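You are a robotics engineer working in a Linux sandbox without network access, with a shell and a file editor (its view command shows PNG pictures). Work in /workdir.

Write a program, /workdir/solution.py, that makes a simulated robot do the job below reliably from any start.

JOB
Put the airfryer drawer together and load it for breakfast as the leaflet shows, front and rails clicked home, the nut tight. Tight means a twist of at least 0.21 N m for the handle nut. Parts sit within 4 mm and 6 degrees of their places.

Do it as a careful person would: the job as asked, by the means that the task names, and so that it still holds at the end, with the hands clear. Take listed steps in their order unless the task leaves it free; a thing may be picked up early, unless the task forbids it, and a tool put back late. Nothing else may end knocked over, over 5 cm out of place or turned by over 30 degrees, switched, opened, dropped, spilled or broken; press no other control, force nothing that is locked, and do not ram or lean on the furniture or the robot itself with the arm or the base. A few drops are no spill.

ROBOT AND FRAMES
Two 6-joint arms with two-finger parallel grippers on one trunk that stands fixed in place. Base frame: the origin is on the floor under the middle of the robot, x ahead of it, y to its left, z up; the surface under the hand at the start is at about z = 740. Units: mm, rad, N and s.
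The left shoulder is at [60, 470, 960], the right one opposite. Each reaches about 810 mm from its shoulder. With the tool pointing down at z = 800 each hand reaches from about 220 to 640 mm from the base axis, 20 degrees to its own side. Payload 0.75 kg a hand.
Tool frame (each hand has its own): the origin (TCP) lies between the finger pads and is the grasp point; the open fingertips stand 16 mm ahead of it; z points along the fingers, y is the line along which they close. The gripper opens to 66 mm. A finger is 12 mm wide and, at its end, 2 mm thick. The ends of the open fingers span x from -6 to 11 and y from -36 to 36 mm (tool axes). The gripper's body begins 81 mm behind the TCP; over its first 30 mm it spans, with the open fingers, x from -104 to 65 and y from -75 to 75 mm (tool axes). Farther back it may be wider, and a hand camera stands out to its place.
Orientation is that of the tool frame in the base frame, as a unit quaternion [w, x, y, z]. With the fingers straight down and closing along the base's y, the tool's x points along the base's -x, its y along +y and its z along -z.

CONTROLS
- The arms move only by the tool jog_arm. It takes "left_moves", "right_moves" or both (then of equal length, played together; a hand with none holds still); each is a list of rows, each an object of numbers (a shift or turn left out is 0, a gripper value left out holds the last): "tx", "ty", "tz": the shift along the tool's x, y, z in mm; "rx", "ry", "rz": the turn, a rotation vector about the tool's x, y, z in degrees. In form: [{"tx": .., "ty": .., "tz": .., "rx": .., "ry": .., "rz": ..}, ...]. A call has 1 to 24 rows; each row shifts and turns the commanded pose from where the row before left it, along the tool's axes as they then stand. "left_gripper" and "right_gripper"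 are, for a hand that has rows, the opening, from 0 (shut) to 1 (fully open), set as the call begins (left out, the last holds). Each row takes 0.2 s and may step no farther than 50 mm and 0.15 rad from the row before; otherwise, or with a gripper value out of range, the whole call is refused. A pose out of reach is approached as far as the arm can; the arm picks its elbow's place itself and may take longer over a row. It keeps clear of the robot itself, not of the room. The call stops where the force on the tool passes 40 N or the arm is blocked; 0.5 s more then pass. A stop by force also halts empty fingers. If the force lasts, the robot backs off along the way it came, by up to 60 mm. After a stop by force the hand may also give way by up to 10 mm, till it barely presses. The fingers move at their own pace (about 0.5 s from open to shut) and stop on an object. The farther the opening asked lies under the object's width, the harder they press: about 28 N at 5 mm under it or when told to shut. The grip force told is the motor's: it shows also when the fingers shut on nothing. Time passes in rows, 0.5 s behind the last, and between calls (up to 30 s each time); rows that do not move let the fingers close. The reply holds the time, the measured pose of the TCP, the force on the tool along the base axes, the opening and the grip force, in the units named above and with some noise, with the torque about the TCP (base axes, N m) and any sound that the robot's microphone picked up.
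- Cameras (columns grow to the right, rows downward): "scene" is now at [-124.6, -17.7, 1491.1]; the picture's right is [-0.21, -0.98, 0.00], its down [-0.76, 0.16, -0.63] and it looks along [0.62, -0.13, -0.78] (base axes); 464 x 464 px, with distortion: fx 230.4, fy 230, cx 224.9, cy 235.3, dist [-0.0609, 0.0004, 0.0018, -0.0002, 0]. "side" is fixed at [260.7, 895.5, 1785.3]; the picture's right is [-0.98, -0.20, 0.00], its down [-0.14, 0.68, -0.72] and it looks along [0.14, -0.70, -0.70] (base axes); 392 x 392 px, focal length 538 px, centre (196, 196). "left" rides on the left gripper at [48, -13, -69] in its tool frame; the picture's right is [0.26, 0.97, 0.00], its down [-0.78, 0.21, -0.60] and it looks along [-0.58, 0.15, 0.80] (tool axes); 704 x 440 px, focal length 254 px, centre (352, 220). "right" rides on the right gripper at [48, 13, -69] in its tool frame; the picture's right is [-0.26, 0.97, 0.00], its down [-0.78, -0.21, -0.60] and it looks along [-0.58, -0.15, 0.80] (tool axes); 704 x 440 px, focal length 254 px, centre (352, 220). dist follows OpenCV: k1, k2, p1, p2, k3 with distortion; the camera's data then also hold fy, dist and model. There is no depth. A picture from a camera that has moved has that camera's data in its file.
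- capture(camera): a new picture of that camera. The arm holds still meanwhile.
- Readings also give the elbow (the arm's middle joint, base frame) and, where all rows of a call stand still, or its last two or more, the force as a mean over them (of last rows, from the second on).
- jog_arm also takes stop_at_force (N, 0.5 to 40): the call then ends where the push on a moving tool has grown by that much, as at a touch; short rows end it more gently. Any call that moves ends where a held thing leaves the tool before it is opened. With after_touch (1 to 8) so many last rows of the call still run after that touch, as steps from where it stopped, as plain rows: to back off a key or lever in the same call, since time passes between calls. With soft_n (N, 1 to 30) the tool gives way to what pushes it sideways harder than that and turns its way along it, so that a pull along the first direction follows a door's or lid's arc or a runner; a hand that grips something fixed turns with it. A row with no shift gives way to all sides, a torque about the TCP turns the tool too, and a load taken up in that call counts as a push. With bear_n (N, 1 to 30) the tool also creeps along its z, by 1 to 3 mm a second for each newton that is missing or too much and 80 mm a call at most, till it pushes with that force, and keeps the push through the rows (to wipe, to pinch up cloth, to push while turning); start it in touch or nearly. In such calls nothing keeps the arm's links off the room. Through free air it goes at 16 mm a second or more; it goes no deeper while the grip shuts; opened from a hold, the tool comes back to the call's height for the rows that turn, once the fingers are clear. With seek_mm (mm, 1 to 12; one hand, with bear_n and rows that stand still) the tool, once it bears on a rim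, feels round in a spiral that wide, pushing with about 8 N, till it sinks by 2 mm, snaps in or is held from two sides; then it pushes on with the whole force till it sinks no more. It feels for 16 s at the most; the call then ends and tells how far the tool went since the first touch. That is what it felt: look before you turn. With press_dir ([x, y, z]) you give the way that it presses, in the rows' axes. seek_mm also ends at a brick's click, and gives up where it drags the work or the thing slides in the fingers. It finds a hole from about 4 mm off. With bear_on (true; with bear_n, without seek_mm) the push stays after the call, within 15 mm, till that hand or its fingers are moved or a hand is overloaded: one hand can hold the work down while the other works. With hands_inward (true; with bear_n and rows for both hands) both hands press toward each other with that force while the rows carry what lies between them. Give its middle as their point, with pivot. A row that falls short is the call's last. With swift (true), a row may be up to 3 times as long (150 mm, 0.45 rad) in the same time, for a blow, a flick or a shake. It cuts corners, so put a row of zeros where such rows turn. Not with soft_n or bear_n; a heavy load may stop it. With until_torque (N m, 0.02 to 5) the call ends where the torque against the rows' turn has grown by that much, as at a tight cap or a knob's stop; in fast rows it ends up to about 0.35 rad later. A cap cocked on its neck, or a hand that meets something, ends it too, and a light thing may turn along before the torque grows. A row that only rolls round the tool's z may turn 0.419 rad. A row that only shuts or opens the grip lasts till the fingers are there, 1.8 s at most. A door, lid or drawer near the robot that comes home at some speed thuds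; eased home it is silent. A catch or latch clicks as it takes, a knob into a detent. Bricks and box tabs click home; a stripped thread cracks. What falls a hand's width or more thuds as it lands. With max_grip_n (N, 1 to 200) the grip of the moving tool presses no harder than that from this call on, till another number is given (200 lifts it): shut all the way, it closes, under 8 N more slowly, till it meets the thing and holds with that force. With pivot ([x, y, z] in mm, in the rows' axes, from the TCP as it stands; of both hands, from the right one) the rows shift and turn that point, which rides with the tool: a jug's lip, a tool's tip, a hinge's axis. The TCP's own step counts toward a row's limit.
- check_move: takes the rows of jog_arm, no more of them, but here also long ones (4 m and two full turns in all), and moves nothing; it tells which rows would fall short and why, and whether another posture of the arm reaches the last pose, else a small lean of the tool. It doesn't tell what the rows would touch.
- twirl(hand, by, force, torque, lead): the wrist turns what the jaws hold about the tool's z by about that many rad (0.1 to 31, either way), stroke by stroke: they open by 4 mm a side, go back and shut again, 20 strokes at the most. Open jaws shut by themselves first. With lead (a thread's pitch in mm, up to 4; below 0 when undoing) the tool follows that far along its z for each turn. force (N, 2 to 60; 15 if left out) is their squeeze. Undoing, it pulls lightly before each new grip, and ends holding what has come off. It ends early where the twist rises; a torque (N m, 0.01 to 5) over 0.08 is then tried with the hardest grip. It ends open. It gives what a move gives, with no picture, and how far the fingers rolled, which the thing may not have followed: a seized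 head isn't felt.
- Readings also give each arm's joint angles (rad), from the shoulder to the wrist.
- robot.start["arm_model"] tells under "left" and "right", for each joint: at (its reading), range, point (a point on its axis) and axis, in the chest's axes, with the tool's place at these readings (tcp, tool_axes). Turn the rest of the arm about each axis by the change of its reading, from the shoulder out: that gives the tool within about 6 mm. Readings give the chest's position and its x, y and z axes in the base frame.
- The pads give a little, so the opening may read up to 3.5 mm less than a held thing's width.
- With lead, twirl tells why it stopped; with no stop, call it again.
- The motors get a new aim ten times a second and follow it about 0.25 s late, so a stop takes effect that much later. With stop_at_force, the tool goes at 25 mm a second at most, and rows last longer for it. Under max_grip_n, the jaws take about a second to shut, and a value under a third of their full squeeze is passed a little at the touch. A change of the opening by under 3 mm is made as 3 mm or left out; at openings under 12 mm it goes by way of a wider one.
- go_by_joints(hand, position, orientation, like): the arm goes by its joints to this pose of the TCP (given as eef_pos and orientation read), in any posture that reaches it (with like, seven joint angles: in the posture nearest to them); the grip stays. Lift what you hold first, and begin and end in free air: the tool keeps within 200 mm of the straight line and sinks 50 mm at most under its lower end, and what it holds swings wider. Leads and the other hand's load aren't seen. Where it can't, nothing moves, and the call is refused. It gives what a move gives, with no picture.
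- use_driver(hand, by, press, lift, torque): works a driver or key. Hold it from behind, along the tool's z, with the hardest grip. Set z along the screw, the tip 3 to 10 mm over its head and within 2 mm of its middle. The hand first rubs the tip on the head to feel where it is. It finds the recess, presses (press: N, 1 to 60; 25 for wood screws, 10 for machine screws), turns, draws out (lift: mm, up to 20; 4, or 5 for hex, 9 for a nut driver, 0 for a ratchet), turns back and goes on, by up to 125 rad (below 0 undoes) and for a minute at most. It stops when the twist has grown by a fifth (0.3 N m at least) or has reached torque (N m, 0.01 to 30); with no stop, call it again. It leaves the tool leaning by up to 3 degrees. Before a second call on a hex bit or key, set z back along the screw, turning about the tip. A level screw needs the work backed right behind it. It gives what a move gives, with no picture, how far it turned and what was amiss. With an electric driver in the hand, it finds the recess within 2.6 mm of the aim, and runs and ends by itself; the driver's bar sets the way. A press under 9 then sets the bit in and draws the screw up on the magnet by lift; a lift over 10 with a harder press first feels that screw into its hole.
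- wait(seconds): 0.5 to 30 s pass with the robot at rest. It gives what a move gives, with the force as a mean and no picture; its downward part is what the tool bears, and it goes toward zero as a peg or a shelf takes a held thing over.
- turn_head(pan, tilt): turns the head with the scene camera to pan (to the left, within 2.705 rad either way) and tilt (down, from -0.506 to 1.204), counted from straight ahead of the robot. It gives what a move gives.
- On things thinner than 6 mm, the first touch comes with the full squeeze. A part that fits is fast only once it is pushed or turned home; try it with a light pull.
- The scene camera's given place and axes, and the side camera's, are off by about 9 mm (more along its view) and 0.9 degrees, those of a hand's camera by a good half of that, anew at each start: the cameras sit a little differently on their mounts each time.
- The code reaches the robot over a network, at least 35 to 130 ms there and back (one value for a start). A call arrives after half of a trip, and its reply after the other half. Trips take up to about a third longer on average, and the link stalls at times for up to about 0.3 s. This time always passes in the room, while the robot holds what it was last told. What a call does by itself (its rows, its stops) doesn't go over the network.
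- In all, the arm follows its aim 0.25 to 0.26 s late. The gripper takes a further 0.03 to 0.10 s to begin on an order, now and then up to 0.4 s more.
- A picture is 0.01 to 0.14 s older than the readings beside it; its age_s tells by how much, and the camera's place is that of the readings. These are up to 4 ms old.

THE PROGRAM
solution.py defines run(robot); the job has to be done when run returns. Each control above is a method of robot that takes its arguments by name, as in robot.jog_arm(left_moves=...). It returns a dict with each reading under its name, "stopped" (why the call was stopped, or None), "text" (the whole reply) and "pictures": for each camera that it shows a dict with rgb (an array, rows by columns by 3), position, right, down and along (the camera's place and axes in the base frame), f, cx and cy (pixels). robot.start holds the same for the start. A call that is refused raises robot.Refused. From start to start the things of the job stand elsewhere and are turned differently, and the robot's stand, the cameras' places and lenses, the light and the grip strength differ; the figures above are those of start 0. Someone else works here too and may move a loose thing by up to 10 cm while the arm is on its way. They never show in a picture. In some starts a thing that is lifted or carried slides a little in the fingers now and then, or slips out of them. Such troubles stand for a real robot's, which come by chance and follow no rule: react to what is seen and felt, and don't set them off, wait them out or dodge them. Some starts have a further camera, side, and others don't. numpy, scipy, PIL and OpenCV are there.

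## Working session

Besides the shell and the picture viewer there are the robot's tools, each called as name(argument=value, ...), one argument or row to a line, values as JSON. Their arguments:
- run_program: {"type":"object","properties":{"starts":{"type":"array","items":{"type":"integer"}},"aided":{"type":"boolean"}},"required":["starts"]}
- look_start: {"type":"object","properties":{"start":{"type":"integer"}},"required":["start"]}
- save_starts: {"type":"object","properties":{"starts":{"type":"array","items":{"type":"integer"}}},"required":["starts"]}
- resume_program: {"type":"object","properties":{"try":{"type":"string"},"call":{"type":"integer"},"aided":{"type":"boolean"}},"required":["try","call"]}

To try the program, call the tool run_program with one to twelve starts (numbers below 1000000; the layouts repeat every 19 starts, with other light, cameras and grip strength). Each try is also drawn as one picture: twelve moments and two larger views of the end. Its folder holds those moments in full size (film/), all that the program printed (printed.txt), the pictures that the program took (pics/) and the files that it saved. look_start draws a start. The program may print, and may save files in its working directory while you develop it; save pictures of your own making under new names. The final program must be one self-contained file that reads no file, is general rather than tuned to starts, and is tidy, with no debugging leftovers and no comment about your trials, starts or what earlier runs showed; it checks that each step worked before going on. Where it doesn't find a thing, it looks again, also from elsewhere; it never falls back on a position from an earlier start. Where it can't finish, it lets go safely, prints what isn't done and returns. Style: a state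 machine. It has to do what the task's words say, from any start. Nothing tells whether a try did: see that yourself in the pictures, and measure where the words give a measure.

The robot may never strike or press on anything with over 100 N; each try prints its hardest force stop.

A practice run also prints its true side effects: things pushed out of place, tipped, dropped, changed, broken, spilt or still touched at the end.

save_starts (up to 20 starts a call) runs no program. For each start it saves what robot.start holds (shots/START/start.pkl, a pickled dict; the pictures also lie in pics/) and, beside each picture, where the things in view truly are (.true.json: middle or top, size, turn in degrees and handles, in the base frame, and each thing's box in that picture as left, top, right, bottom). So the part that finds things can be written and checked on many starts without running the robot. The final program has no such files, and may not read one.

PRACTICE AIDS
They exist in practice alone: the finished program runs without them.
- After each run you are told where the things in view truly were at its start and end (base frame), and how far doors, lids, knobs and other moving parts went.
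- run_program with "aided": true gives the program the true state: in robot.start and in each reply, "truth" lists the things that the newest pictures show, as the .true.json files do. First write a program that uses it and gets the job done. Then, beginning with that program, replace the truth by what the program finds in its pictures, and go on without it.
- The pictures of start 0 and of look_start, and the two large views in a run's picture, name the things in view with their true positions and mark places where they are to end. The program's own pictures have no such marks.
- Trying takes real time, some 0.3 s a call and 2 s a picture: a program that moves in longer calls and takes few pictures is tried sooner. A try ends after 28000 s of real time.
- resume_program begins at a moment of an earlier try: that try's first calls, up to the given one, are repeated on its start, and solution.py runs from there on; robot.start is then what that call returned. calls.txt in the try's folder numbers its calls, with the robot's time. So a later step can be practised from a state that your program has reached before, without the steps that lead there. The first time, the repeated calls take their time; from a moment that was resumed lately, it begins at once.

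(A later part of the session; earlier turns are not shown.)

View /workdir/view/s.png

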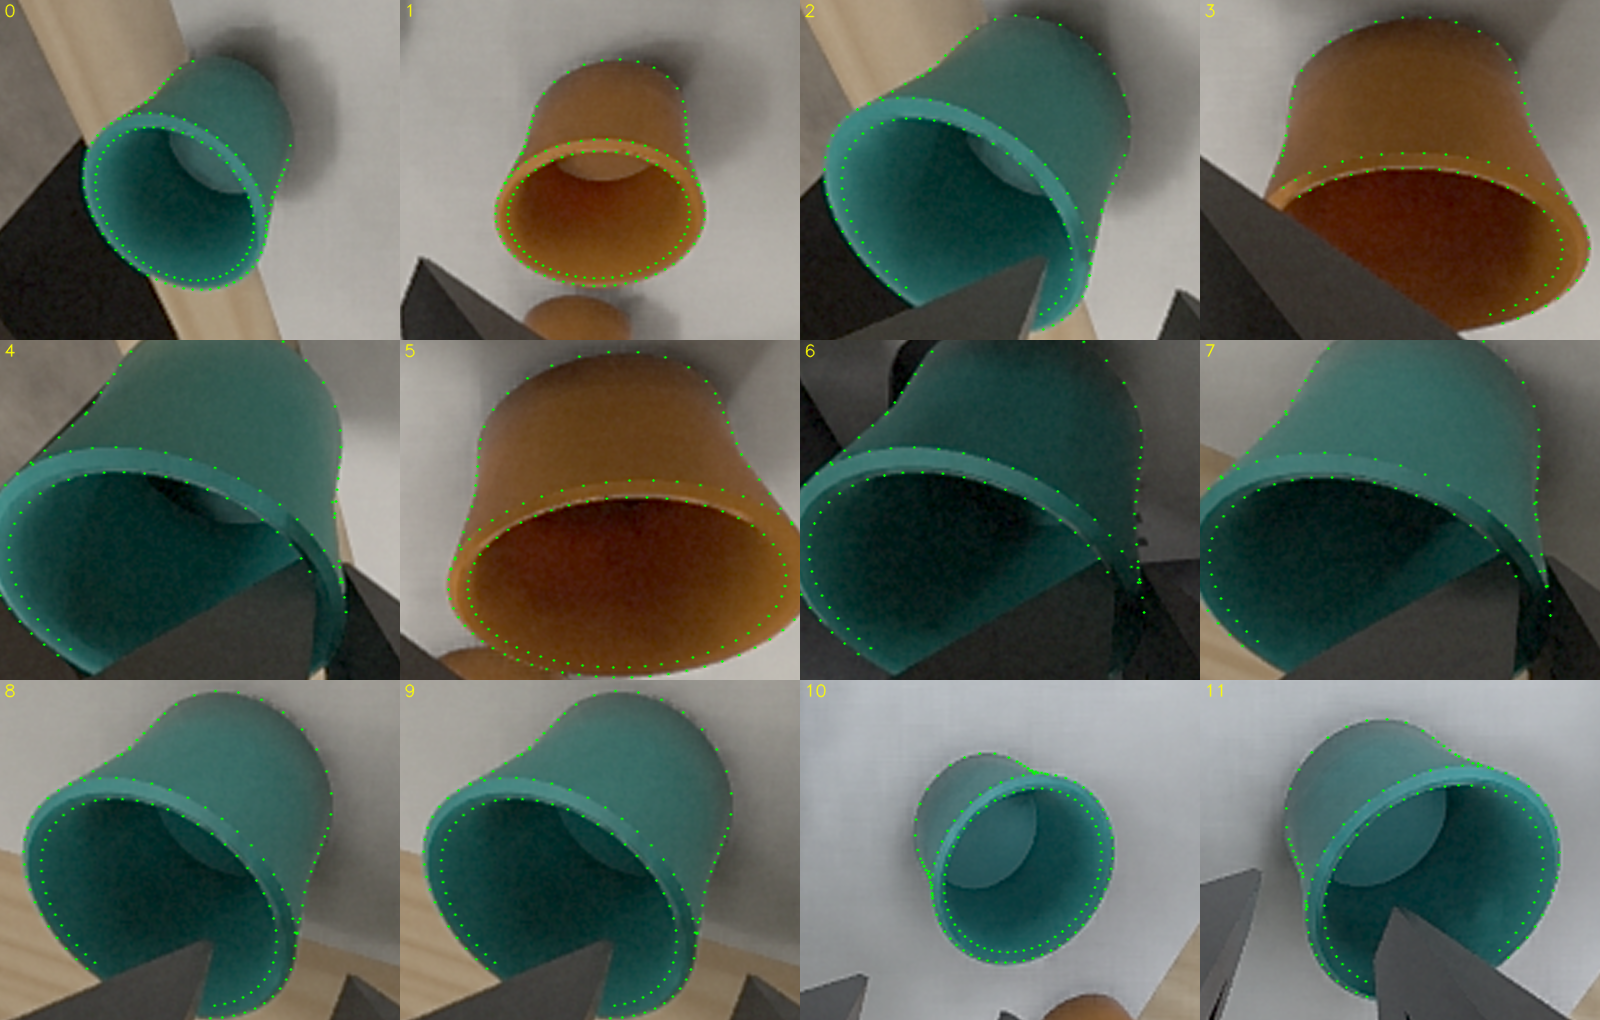

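```bash
cd /workdir && wc -l src/*.py dev/*.py dev/*.sh && cat src/a_geom.py src/b_shape.py
```

```text
   100 src/a_geom.py
   152 src/b_shape.py
   140 src/c_parts.py
   169 src/d_arm.py
   182 src/e_world.py
   222 src/f_sight.py
   101 src/g_world.py
   329 src/h_find.py
   154 src/i_move.py
    53 src/j_grasp.py
   312 src/k_plan.py
   203 src/l_hands.py
   323 src/m_job.py
     7 dev/build.py
    22 dev/col.py
     7 dev/crop.py
    22 dev/det0.py
    28 dev/det1.py
     6 dev/ed.py
   102 dev/ex.py
    21 dev/fin0.py
    71 dev/fin1.py
    84 dev/fit0.py
    10 dev/fit1.py
    17 dev/kin0.py
    32 dev/kin1.py
    27 dev/kin2.py
    13 dev/kin3.py
    26 dev/lay.py
    13 dev/leaf.py
    56 dev/lib.py
    39 dev/ov0.py
    52 dev/plan0.py
    10 dev/plot.py
    23 dev/servo0.py
    23 dev/servo1.py
    10 dev/servo2.py
    49 dev/shapes0.py
    12 dev/sheet.py
    15 dev/show.py
    24 dev/stat0.py
    18 dev/t_collect.py
    10 dev/t_front.py
    13 dev/t_handle.py
    98 dev/t_log.py
    19 dev/t_nut.py
    19 dev/t_nut2.py
    11 dev/t_pan.py
    12 dev/t_servo.py
    32 dev/tmp.py
     1 dev/pall.sh
     2 dev/tr.sh
  3496 total
import contextlib
import heapq
import itertools

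import cv2
import numpy as np
from scipy.spatial import ConvexHull
from scipy.spatial.transform import Rotation

DEG = np.pi / 180
EX, EY, UP = np.eye(3)


# ---------------------------------------------------------------- poses

def rot(v):
    """Rotation matrix of a rotation vector."""
    return cv2.Rodrigues(np.asarray(v, float))[0]


def rotvec(R):
    """Rotation vector of a rotation matrix."""
    v = np.array([R[2, 1] - R[1, 2], R[0, 2] - R[2, 0], R[1, 0] - R[0, 1]]) / 2
    s, c = np.linalg.norm(v), (np.trace(R) - 1) / 2
    if s < 1e-5 and c < 0:
        return cv2.Rodrigues(np.ascontiguousarray(R))[0].ravel()
    return v * (np.arctan2(s, c) / s) if s > 1e-12 else v


def rx(a):
    c, s = np.cos(a), np.sin(a)
    return np.array([[1, 0, 0], [0, c, -s], [0, s, c]])


def ry(a):
    c, s = np.cos(a), np.sin(a)
    return np.array([[c, 0, s], [0, 1, 0], [-s, 0, c]])


def rz(a):
    c, s = np.cos(a), np.sin(a)
    return np.array([[c, -s, 0], [s, c, 0], [0, 0, 1]])


def pose(p=(0, 0, 0), R=np.eye(3)):
    T = np.eye(4)
    T[:3, :3], T[:3, 3] = R, p
    return T


def inv(T):
    return pose(-T[:3, :3].T @ T[:3, 3], T[:3, :3].T)


def apply(T, points):
    return np.asarray(points, float) @ T[:3, :3].T + T[:3, 3]


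def nudge(T, d):
    """T shifted by d[:3] and turned about its own origin by d[3:], both along the base's axes."""
    return pose(T[:3, 3] + d[:3], rot(d[3:]) @ T[:3, :3])


def between(A, B):
    """The nudge that takes A to B."""
    return np.r_[B[:3, 3] - A[:3, 3], rotvec(B[:3, :3] @ A[:3, :3].T)]


def skew(v):
    return np.array([[0, -v[2], v[1]], [v[2], 0, -v[0]], [-v[1], v[0], 0]])


def unit(v):
    v = np.asarray(v, float)
    return v / np.maximum(np.linalg.norm(v, axis=-1, keepdims=True), 1e-12)


def wrap(a, period=2 * np.pi):
    return (a + period / 2) % period - period / 2


def yaw_of(T):
    return np.arctan2(T[1, 0], T[0, 0])


def square_up(M):
    """The rotation matrix nearest to M."""
    U, _, V = np.linalg.svd(M)
    return U @ V


def from_quaternion(q):
    q = unit(q)
    return np.eye(3) + 2 * q[0] * skew(q[1:]) + 2 * skew(q[1:]) @ skew(q[1:])


def to_quaternion(R):
    v = rotvec(R)
    a = np.linalg.norm(v)
    return [float(x) for x in (np.cos(a / 2), *(unit(v) * np.sin(a / 2)))]
# ---------------------------------------------------------------- shapes

def box(x0, x1, y0, y1, z0, z1):
    return np.array(list(itertools.product((x0, x1), (y0, y1), (z0, z1))), float)


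def ring(r, z, x=0., y=0., n=28):
    a = np.arange(n) * 2 * np.pi / n
    return np.c_[x + r * np.cos(a), y + r * np.sin(a), np.full(n, float(z))]


def lathe(*steps, x=0., y=0., n=28):
    return np.vstack([ring(r, z, x, y, n) for r, z in steps])


def round_rectangle(a, b, r, z, n=5):
    t = np.linspace(0, np.pi / 2, n)
    return np.vstack([np.c_[sx * (a - r) + r * np.cos(t + k * np.pi / 2), sy * (b - r) + r * np.sin(t + k * np.pi / 2),
                            np.full(n, float(z))] for k, (sx, sy) in enumerate(((1, 1), (-1, 1), (-1, -1), (1, -1)))])


def rectangle(x0, x1, y0, y1, z):
    return np.array([(x0, y0, z), (x1, y0, z), (x1, y1, z), (x0, y1, z)], float)


def planes_of(points):
    eq = ConvexHull(points).equations
    return eq[np.unique(np.round(eq, 4), axis=0, return_index=True)[1]]


def hull_edges(points):
    """The edges of a convex solid: two ends and the normals of two faces."""
    points = np.asarray(points, float)
    hull = ConvexHull(points)
    for f, (corners, beside) in enumerate(zip(hull.simplices, hull.neighbors)):
        for k, g in enumerate(beside):
            n1, n2 = hull.equations[f, :3], hull.equations[g, :3]
            if g > f and n1 @ n2 < .99999:
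                yield (*points[np.sort(np.delete(corners, k))], n1, n2)


class Shape:
    """A part as convex solids that hide what lies behind them, and as edges sampled in points.

    Each sample has the normals of its two faces, and a tone: -1 where the part is darker than what
    lies beyond the edge, 1 where it is lighter, 0 where either may be."""

    def __init__(self, step=3.):
        self.step, self.solids, self.corners, self.skin, self.rows, self.views = step, [], [], [], [], {}

    def _sample(self, a, b, n1, n2, sharp, tone, weight):
        length = np.linalg.norm(b - a)
        n = max(1, int(round(length / self.step)))
        for k in range(n):
            self.rows.append(np.r_[a + (b - a) * (k + .5) / n, (b - a) / length, n1, n2, sharp, tone, weight, length / n])

    def block(self, points):
        """A convex solid whose edges aren't looked for."""
        self.solids.append(planes_of(points))
        self.corners.append(np.asarray(points, float))
        self.skin += [np.linspace(a, b, int(np.linalg.norm(b - a) / self.step) + 2) for a, b, _, _ in hull_edges(points)]
        return self

    def outline(self, points, tone=0, crease=.5, weight=1.):
        """The edges of a convex solid that hides nothing."""
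        for a, b, n1, n2 in hull_edges(points):
            self._sample(a, b, n1, n2, crease * (n1 @ n2 < .6), tone, weight)
        return self

    def solid(self, points, **how):
        return self.block(points).outline(points, **how)

    def mark(self, loop, normal=UP, tone=0, weight=1.):
        """A convex loop on a face: a hole's rim or a patch of another colour."""
        loop, normal = np.asarray(loop, float), np.asarray(normal, float)
        for a, b in zip(loop, np.roll(loop, -1, 0)):
            out = unit(np.cross(b - a, normal))
            out *= np.sign(out @ (a - loop.mean(0)))
            self._sample(a, b, normal, out, -1, tone, weight)
        return self

    def done(self):
        rows = np.array(self.rows).reshape(-1, 16)
        buried = np.zeros(len(rows), bool)
        for eq in self.solids:
            for own, other in ((rows[:, 6:9], rows[:, 9:12]), (rows[:, 9:12], rows[:, 6:9])):
                beyond = rows[:, :3] + .6 * unit(other - own * np.sum(own * other, 1, keepdims=True)) - .03 * own
                depth = (beyond @ eq[:, :3].T + eq[:, 3]).max(1)
                flush = (depth < 0) & (((beyond + .15 * own) @ eq[:, :3].T + eq[:, 3]).max(1) > 0)
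                buried |= flush & (rows[:, 12] >= 0)
            buried |= (rows[:, :3] @ eq[:, :3].T + eq[:, 3]).max(1) < -.1
        rows = rows[~buried]
        self.point, self.along, self.n1, self.n2 = (rows[:, k:k + 3] for k in (0, 3, 6, 9))
        self.sharp, self.tone, self.weight, self.length = rows[:, 12:].T
        self.balls = [(c.mean(0), np.linalg.norm(c - c.mean(0), axis=1).max()) for c in self.corners]
        self.all, skin = np.vstack(self.corners), np.vstack(self.skin)
        self.skin = skin[np.unique(np.round(skin / (.6 * self.step)), axis=0, return_index=True)[1]]
        self.low, self.high = self.all.min(0), self.all.max(0)
        self.centre, self.half = (self.low + self.high) / 2, (self.high - self.low) / 2
        self.radius = np.linalg.norm(self.all - self.centre, axis=1).max()
        return self

    def hides(self, eye, points, margin=-.25):
        """Which points lie behind this shape as seen from eye (all in the shape's frame)."""
        hidden = np.zeros(len(points), bool)
        ray = points - eye
        way = unit(ray)
        for eq, (centre, radius) in zip(self.solids, self.balls):
            near = np.flatnonzero(np.linalg.norm(np.cross(way, centre - eye), axis=1) < radius + abs(margin))
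            if len(near):
                start, slope = eq[:, :3] @ eye + eq[:, 3] - margin, ray[near] @ eq[:, :3].T
                t = -start / np.where(np.abs(slope) < 1e-9, 1e-9, slope)
                enter = np.where(slope <= -1e-9, t, 0).max(1)
                leave = np.where(slope > -1e-9, t, 1).min(1)
                hidden[near] |= np.maximum(enter, 0) < np.minimum(leave, 1)
        return hidden

    def distance(self, points):
        """About how far points (in the shape's frame) lie outside it."""
        return np.min([(points @ eq[:, :3].T + eq[:, 3]).max(1) for eq in self.solids], axis=0)


def gap(a, A, b, B, enough=30.):
    """About how far two shapes at the poses A and B are apart, or at least enough."""
    least, T = enough, inv(B) @ A
    if np.linalg.norm(np.maximum(np.abs(apply(T, a.centre) - b.centre) - b.half, 0)) < a.radius + enough:
        for one, other, T in ((a, b, T), (b, a, inv(T))):
            if np.all(np.abs(apply(T, one.centre) - other.centre) < other.half + np.abs(T[:3, :3]) @ one.half + least):
                points = apply(T, one.skin)
                points = points[np.all(np.abs(points - other.centre) < other.half + max(least, 0), 1)]
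                if len(points):
                    least = min(least, other.distance(points).min())
    return least


def close_pairs(bodies, others, enough):
    """The pairs of bodies whose bounding balls come nearer than enough."""
    if len(others):
        centres = np.array([T[:3, :3] @ shape.centre + T[:3, 3] for shape, T in others])
        radii = np.array([shape.radius for shape, _ in others]) + enough
        for shape, T in bodies:
            for k in np.flatnonzero(np.linalg.norm(centres - apply(T, shape.centre), axis=1) < radii + shape.radius):
                yield (shape, T, *others[k])


def least_gap(bodies, others, enough, need=-np.inf):
    """The least gap between bodies and others, or the first that is found below need."""
    for pair in close_pairs(bodies, others, enough):
        enough = gap(*pair, enough)
        if enough < need:
            break
    return enough
```

```bash
cd /workdir && cat src/c_parts.py src/d_arm.py
```

```text
# ---------------------------------------------------------------- the parts, each with its origin at its foot

TABLE_TOP, BOARD_TOP = 740., 748.
BOARD_HALF = np.array([450., 165.])
RACK_MIDDLE, RACK_HALF, RACK_RISE = np.array([345., -4.]), np.array([83., 40.]), 4.


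def pan_shape():
    s = Shape(4.).outline(np.vstack([round_rectangle(95 - k, 80 - k, 11.5 - k, z)
                                     for k, z in ((7, 0), (2.1, 2.1), (0, 7), (0, 77.6))]), tone=-1)
    for k in (1, -1):
        s.block(box(-86.5, 86.5, k * 79.5, k * 77.5, 3, 77.6)).block(box(k * 94.5, k * 92.5, -71.5, 71.5, 3, 77.6))
        s.solid(box(105.5, 109.5, k * 28.2, k * 51.8, 9.8, 35.4))
        for j in (1, -1):
            s.block([(j * x, k * y, z) for x, y in ((94.5, 71.5), (91.5, 76.5), (86.5, 79.5), (86.5, 77.5), (92.5, 71.5))
                     for z in (3, 77.6)])
            s.block(box(j * 81.2, j * 84.6, k * 77, k * 80, 77.6, 83))
    return s.block(box(-92.5, 92.5, -77.5, 77.5, 2, 3)).solid(box(93, 118, -62, 62, 0, 9.8), tone=-1).done()


def front_shape():
    s = Shape(4.).solid(box(-9.8, 9.8, -85, 85, 0, 84), tone=-1).solid(box(9, 37.5, -13.5, 13.5, 22.5, 44), tone=-1)
    s.solid(lathe((2.8, 44), (2.8, 74), x=26.4, n=12), crease=0)
    return s.mark([(10, y, z) for y, z in ((-80, 72), (80, 72), (80, 79), (-80, 79))], (1, 0, 0), tone=1).done()


def handle_shape():
    shaft = np.vstack([round_rectangle(12.2 - k, 8.9 - k, 5 - k, x, n=4)[:, [2, 0, 1]] + [0, 0, 8.9]
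                       for x, k in ((20, 0), (81, 0), (84.5, 1.5), (86, 4.7))])
    s = Shape(3.).solid(box(-14, 20.7, -14, 14, 0, 17.8), tone=-1).solid(shaft, tone=-1, crease=0)
    s.mark(ring(3.7, 17.8, n=12), tone=-1).mark(ring(3.7, 0, n=12), -UP, tone=-1)
    return s.mark(rectangle(30.7, 78.7, -8, 8, 18), tone=-1).done()


def nut_shape():
    s = Shape(3.).solid(lathe((14.7, 0), (14.7, 14.7)))
    return s.mark(ring(3.2, 14.7, n=12), tone=-1).mark(ring(3.2, 0, n=12), -UP, tone=-1).done()


def plate_shape():
    s = Shape(4.).solid(box(-88, 88, -73, 73, 12, 15)).solid(box(-3.9, 3.9, -14.6, 14.6, 15, 50), tone=-1)
    for i, j in itertools.product((1, -1), repeat=2):
        s.mark(ring(21.7, 15, 45 * i, 36 * j)).block(box(78 * i, 82 * i, 63 * j, 67 * j, 0, 12))
    return s.done()


def mould_shape():
    return Shape(3.).solid(lathe((18.8, 0), (19, 22))).solid(lathe((19, 22), (24.1, 40))).done()


def rail_shape():
    s = Shape(3.).solid(box(-80, 80, -5.5, 5.5, 0, 16))
    for a, b in zip((None, -60, -20, 20, 60), (-60, -20, 20, 60, None)):
        side = [(-80, 16), (-80, 26)] if a is None else [(a + 3, 16), (a + 3, 21), (a + 7, 26)]
        side += [(80, 16), (80, 26)] if b is None else [(b - 3, 16), (b - 3, 21), (b - 7, 26)]
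        s.solid([(x, y, z) for x, z in side for y in (-1.9, 1.9)])
    return s.done()


def spit_shape():
    """Unlike the other parts, a spit has its origin on its axis, which is y."""
    def along_y(*steps, n):
        return lathe(*steps, n=n)[:, [0, 2, 1]]
    s = Shape(4.).solid(along_y((5, -60), (9, -57.5), (11, -53), (11, 53), (9, 57.5), (5, 60), n=20), crease=0)
    return s.solid(along_y((1.7, -87), (1.7, 104), n=8)).solid(along_y((4, -103.5), (4, -87), n=12), tone=-1).done()


def board_shape():
    """The board, with its origin on its top, and the two bars of the rack for the spits."""
    s = Shape(10.).solid(box(-450, 450, -165, 165, -8, 0), crease=0)
    return s.block(box(262, 428, -84, -74, 0, 23)).block(box(262, 428, 66, 76, 0, 23)).done()


def finger_shape(k):
    """The finger on the side k of the tool's y, with the grip shut."""
    def section(z, x0, x1, inner, outer):
        return [(x, k * y, z) for x in (x0, x1) for y in (inner, outer)]
    s = Shape().block(section(16, -3.4, 6.4, 0, 1.8) + section(-28, -19, 15.3, 4.3, 21))
    s.block(section(-28, -19, 15.3, 4.3, 21) + section(-40, -24, 21, 5, 32) + section(-81, -32, 24, 7, 42))
    return s.done()


def wrist_shape():
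    s = Shape(10.).block(box(-104, 65, -75, 75, -111, -81)).block(box(-50, 50, -55, 55, -230, -111))
    return s.block(box(32, 66, -30, 30, -85, -62)).done()


FINGERS = {k: finger_shape(k) for k in (1, -1)}
WRIST = wrist_shape()
FOREARM_SHAPE = Shape(25.).block(box(-38, 38, -38, 38, -30, 320)).done()


def hand_bodies(T, width):
    return [(FINGERS[k], T @ pose((0, k * width / 2, 0))) for k in (1, -1)] + [(WRIST, T)]


# Straight edges of a finger as its camera sees them: two ends, and the way from the dark side to the light one.
FINGER_EDGES = np.array([[(6.4, .05, 16), (-3.4, .05, 16), (0, 0, 1)],
                         [(-4.02, .21, 14), (-19.67, 4.48, -30), (-1, 0, 0)],
                         [(6.86, 2.66, 14), (14.69, 19.72, -25), (1, 0, 0)],
                         [(.78, 2.21, -5), (6.51, 4.86, -33), (1, 0, 0)],
                         [(-1.05, 2.24, -5), (-9.85, 4.59, -30), (-1, 0, 0)]])


class Kind:
    """What is known beforehand of a kind of part.

    spots are points inside it, which have its colour in any picture; rests are the turns in which it can lie on a
    top, each with the period of its look about the vertical (0 where it is round)."""

    def __init__(self, name, shape, spots=(), rests=(), middle=None):
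        self.name, self.shape, self.spots = name, shape, np.array(spots, float).reshape(-1, 3)
        self.middle = shape.centre if middle is None else np.array(middle, float)
        self.rests = []
        for R, period in rests:
            foot = R @ self.middle * [1, 1, 0] + UP * (shape.all @ R[2]).min()
            self.rests.append((pose(-foot, R), period * DEG))
        self.period = self.rests[0][1] if rests else 2 * np.pi
        self.twins = [pose(R=rz(a)) for a in np.arange(0, 6.28, self.period or np.pi / 12)]
        self.passable = name in ('front', 'handle', 'rail', 'spit')

    def alike(self, A, B, within=3.):
        """Whether two poses put the part in about the same place."""
        ends = self.shape.centre + np.eye(3) * self.shape.radius / 3
        return min(np.linalg.norm(apply(A @ twin, ends) - apply(B, ends), axis=1).max() for twin in self.twins) < within


UPRIGHT = np.eye(3)
KINDS = {kind.name: kind for kind in (
    Kind('board', board_shape()),
    Kind('pan', pan_shape(), [(x, y, 30) for x in (-70, 0, 70) for y in (-55, 0, 55)], [(UPRIGHT, 360)], (0, 0, 30)),
    Kind('front', front_shape(), [(0, y, z) for y in (-65, 0, 65) for z in (15, 55)],
                  [(UPRIGHT, 360), (ry(-90 * DEG), 360)], (0, 0, 42)),
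    Kind('handle', handle_shape(), [(x, 0, 9) for x in (12, 25, 45, 65, 78)], [(UPRIGHT, 360)]),
    Kind('nut', nut_shape(), [(x, y, 9) for x in (-7, 7) for y in (-7, 7)], [(UPRIGHT, 0)]),
    Kind('plate', plate_shape(), [(0, y, z) for y in (-7, 7) for z in (28, 40)], [(UPRIGHT, 180)]),
    Kind('mould', mould_shape(), [(x, y, z) for x, y, z in ((0, 0, 8), (12, 0, 30), (-12, 0, 30), (0, 12, 30), (0, -12, 30))],
                  [(UPRIGHT, 0)]),
    Kind('rail', rail_shape(), [(x, 0, 9) for x in (-70, -35, 0, 35, 70)], [(UPRIGHT, 180), (rx(90 * DEG), 360)]),
    Kind('spit', spit_shape(), [(0, y, 0) for y in (-48, -24, 0, 24, 48)], [(UPRIGHT, 360)]))}
# ---------------------------------------------------------------- an arm: kinematics and friction

UPPER_ARM, FOREARM, HAND = np.array([59.55, 0., 300.]), 300., 199.8
UPPER, CROOK, REACH = np.linalg.norm(UPPER_ARM), np.arctan2(UPPER_ARM[0], UPPER_ARM[2]), 598.
JOINT_LOW = np.array([-3., -1.75, .1, -2.6, .12, -3.])
JOINT_HIGH = np.array([3., 1.18, 3.05, 2.6, 2.15, 3.])
DOWN = np.diag([-1., 1., -1.])
OPEN = 66.


class Trouble(Exception):
    """A step didn't go as planned."""


class Arm:
    """One arm, in the terms of its own readings. Its moves allow for the sag and the friction of its joints."""

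    def __init__(self, rig, side):
        self.rig, self.side = rig, side
        self.sign = 1 if side == 'right' else -1
        self.shoulder = np.array([60., -470. * self.sign, 960.])
        self.q, self.width, self.aim, self.bias, self.in_step = None, OPEN, None, np.zeros(6), False

    def chain(self, q):
        """The tool's pose, and the axis of each joint with a point on it."""
        R0 = rz(q[0])
        R1 = R0 @ ry(q[1])
        R2 = R1 @ ry(q[2])
        R3 = R2 @ rz(q[3])
        R4 = R3 @ ry(q[4])
        elbow = self.shoulder + R1 @ UPPER_ARM
        wrist = elbow + R2[:, 2] * FOREARM
        return (pose(wrist + R4[:, 2] * HAND, R4 @ rz(q[5])),
                np.array([UP, R0[:, 1], R0[:, 1], R2[:, 2], R3[:, 1], R4[:, 2]]),
                np.array([self.shoulder, self.shoulder, elbow, wrist, wrist, wrist]))

    def forward(self, q):
        return self.chain(q)[0]

    def forearm(self, T):
        q = self.solve(T)
        return pose(self.shoulder + rz(q[0]) @ ry(q[1]) @ UPPER_ARM, rz(q[0]) @ ry(q[1] + q[2]))

    def stretch(self, T):
        """How far the wrist is from the shoulder with the tool at T, which may be many poses."""
        return np.linalg.norm(T[..., :3, 3] - T[..., :3, 2] * HAND - self.shoulder, axis=-1)

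    def solve(self, T, near=None):
        """The joint angles that put the tool at T; the rolls may pass their limits to stay near the given angles."""
        x, y, z = np.moveaxis(T[..., :3, 3] - T[..., :3, 2] * HAND - self.shoulder, -1, 0)
        bend = np.arccos(np.clip((x * x + y * y + z * z - UPPER ** 2 - FOREARM ** 2) / (2 * UPPER * FOREARM), -1, 1))
        q0, q2 = np.arctan2(y, x), bend + CROOK
        q1 = np.arctan2(np.hypot(x, y), z) - CROOK - np.arctan2(FOREARM * np.sin(bend), UPPER + FOREARM * np.cos(bend))
        c0, s0, c, s = (f(a)[..., None] for a in (q0, q1 + q2) for f in (np.cos, np.sin))
        out, aside, up = c0 * T[..., 0, :3] + s0 * T[..., 1, :3], c0 * T[..., 1, :3] - s0 * T[..., 0, :3], T[..., 2, :3]
        under, along = c * out - s * up, s * out + c * up
        q = np.stack([q0, q1, q2, np.arctan2(aside[..., 2], under[..., 2]), np.arccos(np.clip(along[..., 2], -1, 1)),
                      np.arctan2(along[..., 1], -along[..., 0])], -1)
        return q if near is None else near + wrap(q - near)

    @staticmethod
    def span(q):
        """How far the wrist is from the shoulder at these joint angles."""
        return np.sqrt(UPPER ** 2 + FOREARM ** 2 + 2 * UPPER * FOREARM * np.cos(np.maximum(q[..., 2] - CROOK, 0)))

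    def reaches(self, T, q, spare=0.):
        return max(self.stretch(T) - 4, self.span(q)) < REACH - spare and np.all(q > JOINT_LOW) and np.all(q < JOINT_HIGH)

    def read(self, reply):
        self.see(pose(reply[self.side + '_eef_pos'], from_quaternion(reply[self.side + '_orientation'])))
        self.width = reply[self.side + '_grip_width']
        self.force = np.array(reply[self.side + '_wrist_force'])

    def see(self, T):
        self.q = self.solve(T)

    def slack(self, q):
        """How far each joint's aim lies from it in the middle of its friction, and the half width of that."""
        upper, fore, hand = np.sin(q[1] + .196), np.sin(q[1] + q[2]), np.hypot(*self.forward(q)[:2, 2])
        shoulder, elbow = 21.5 * upper + 6.5 * fore + 3.3 * hand, 9 * fore + 4 * hand
        return (np.array([0, -shoulder, -elbow, 0, -3, 0]) / 1000,
                np.array([4.5, 4.6 + .38 * abs(shoulder), 6, 2.3, 1.2, 4.5]) / 1000)

    def rows_to(self, aims):
        """The rows that take the command through these joint angles."""
        rows = []
        for aim in aims:
            whole = between(self.forward(self.aim), self.forward(aim))
            n = int(max(np.linalg.norm(whole[:3]) / 45, np.linalg.norm(whole[3:]) / .14)) + 1
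            for q in np.linspace(self.aim, aim, n + 1)[1:]:
                step = inv(self.forward(self.aim)) @ self.forward(q)
                values = np.r_[step[:3, 3], rotvec(step[:3, :3]) / DEG]
                rows.append(dict(zip(('tx', 'ty', 'tz', 'rx', 'ry', 'rz'), map(float, values))))
                self.aim = q
        return rows

    def jog(self, rows, **how):
        """Plays rows; tells why they were stopped, if they were."""
        for k in range(0, len(rows), 24):
            stopped = self.rig.call('jog_arm', **{self.side + '_moves': rows[k:k + 24]}, **how)['stopped']
            if stopped:
                self.lose_step()
                return stopped
        return None

    def follow(self, path, settle=False, **how):
        """Goes through the joint angles of path. With settle, the joints end in the middle of their friction."""
        lean, last, aims = np.zeros(6), self.q, []
        for q in path:
            lean = np.clip(lean + (q - last) / .002, -1, 1)
            sag, band = self.slack(q)
            aims.append(q + sag + self.bias + band * lean)
            last = q
        if settle:
            aims += [aims[-1], aims[-1], aims[-1] - band * lean * [1, 1, 1, 0, 0, 0]]
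        start = self.q
        stopped = self.jog(self.rows_to(aims), **how)
        if not stopped:
            moved = np.abs(self.q - start) > .002
            self.bias += np.where(moved, .6, .3) * np.clip(path[-1] - self.q, -.03, .03) * [1, 1, 1, .5, .5, .5]
        return stopped

    def lose_step(self):
        """A stop leaves the command at the measured pose."""
        self.aim, self.in_step = self.q, False

    def fall_in_step(self):
        """Gives the arm an absolute command, in free air."""
        aim = self.q + self.slack(self.q)[0]
        T = self.forward(aim)
        like = np.insert(aim * [self.sign, 1, 1, self.sign, 1, self.sign], 2, 0)
        self.rig.call('go_by_joints', hand=self.side, position=T[:3, 3].tolist(),
                      orientation=to_quaternion(T[:3, :3]), like=like.tolist())
        self.aim, self.bias, self.in_step = aim, np.zeros(6), True

    def bear(self, force, way, rows=6, **how):
        """Lets the tool creep along a way in its own axes until it presses with force."""
        self.jog([{'tz': 0}] * rows, bear_n=force, press_dir=way.tolist(), **how)
        self.lose_step()

    def grip(self, width, squeeze=200., rows=({'tz': 0},), **how):
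        return self.jog(list(rows), **{self.side + '_gripper': float(np.clip(width / OPEN, 0, 1))}, max_grip_n=squeeze, **how)

    def roll(self, width, squeeze, wait, angle, steps, **how):
        """Sets the grip, waits some rows for the fingers, and turns the tool about its own z."""
        self.aim = self.aim + [0, 0, 0, 0, 0, angle]
        return self.grip(width, squeeze, [{'tz': 0}] * wait + [{'rz': float(angle / DEG / steps)}] * steps, **how)


class Rig:
    """The robot: both arms, and what its microphone has heard."""

    def __init__(self, robot):
        self.robot, self.heard = robot, ''
        self.arms = {side: Arm(self, side) for side in ('left', 'right')}
        for arm in self.arms.values():
            arm.read(robot.start)
            arm.aim = arm.q + arm.slack(arm.q)[0]

    def call(self, control, **arguments):
        try:
            reply = getattr(self.robot, control)(**arguments)
        except self.robot.Refused as refusal:
            raise Trouble(f'{control} was refused: {refusal}')
        for arm in self.arms.values():
            if arm.side + '_eef_pos' in reply:
                arm.read(reply)
        self.heard += str(reply.get('heard') or '')
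        return reply
```

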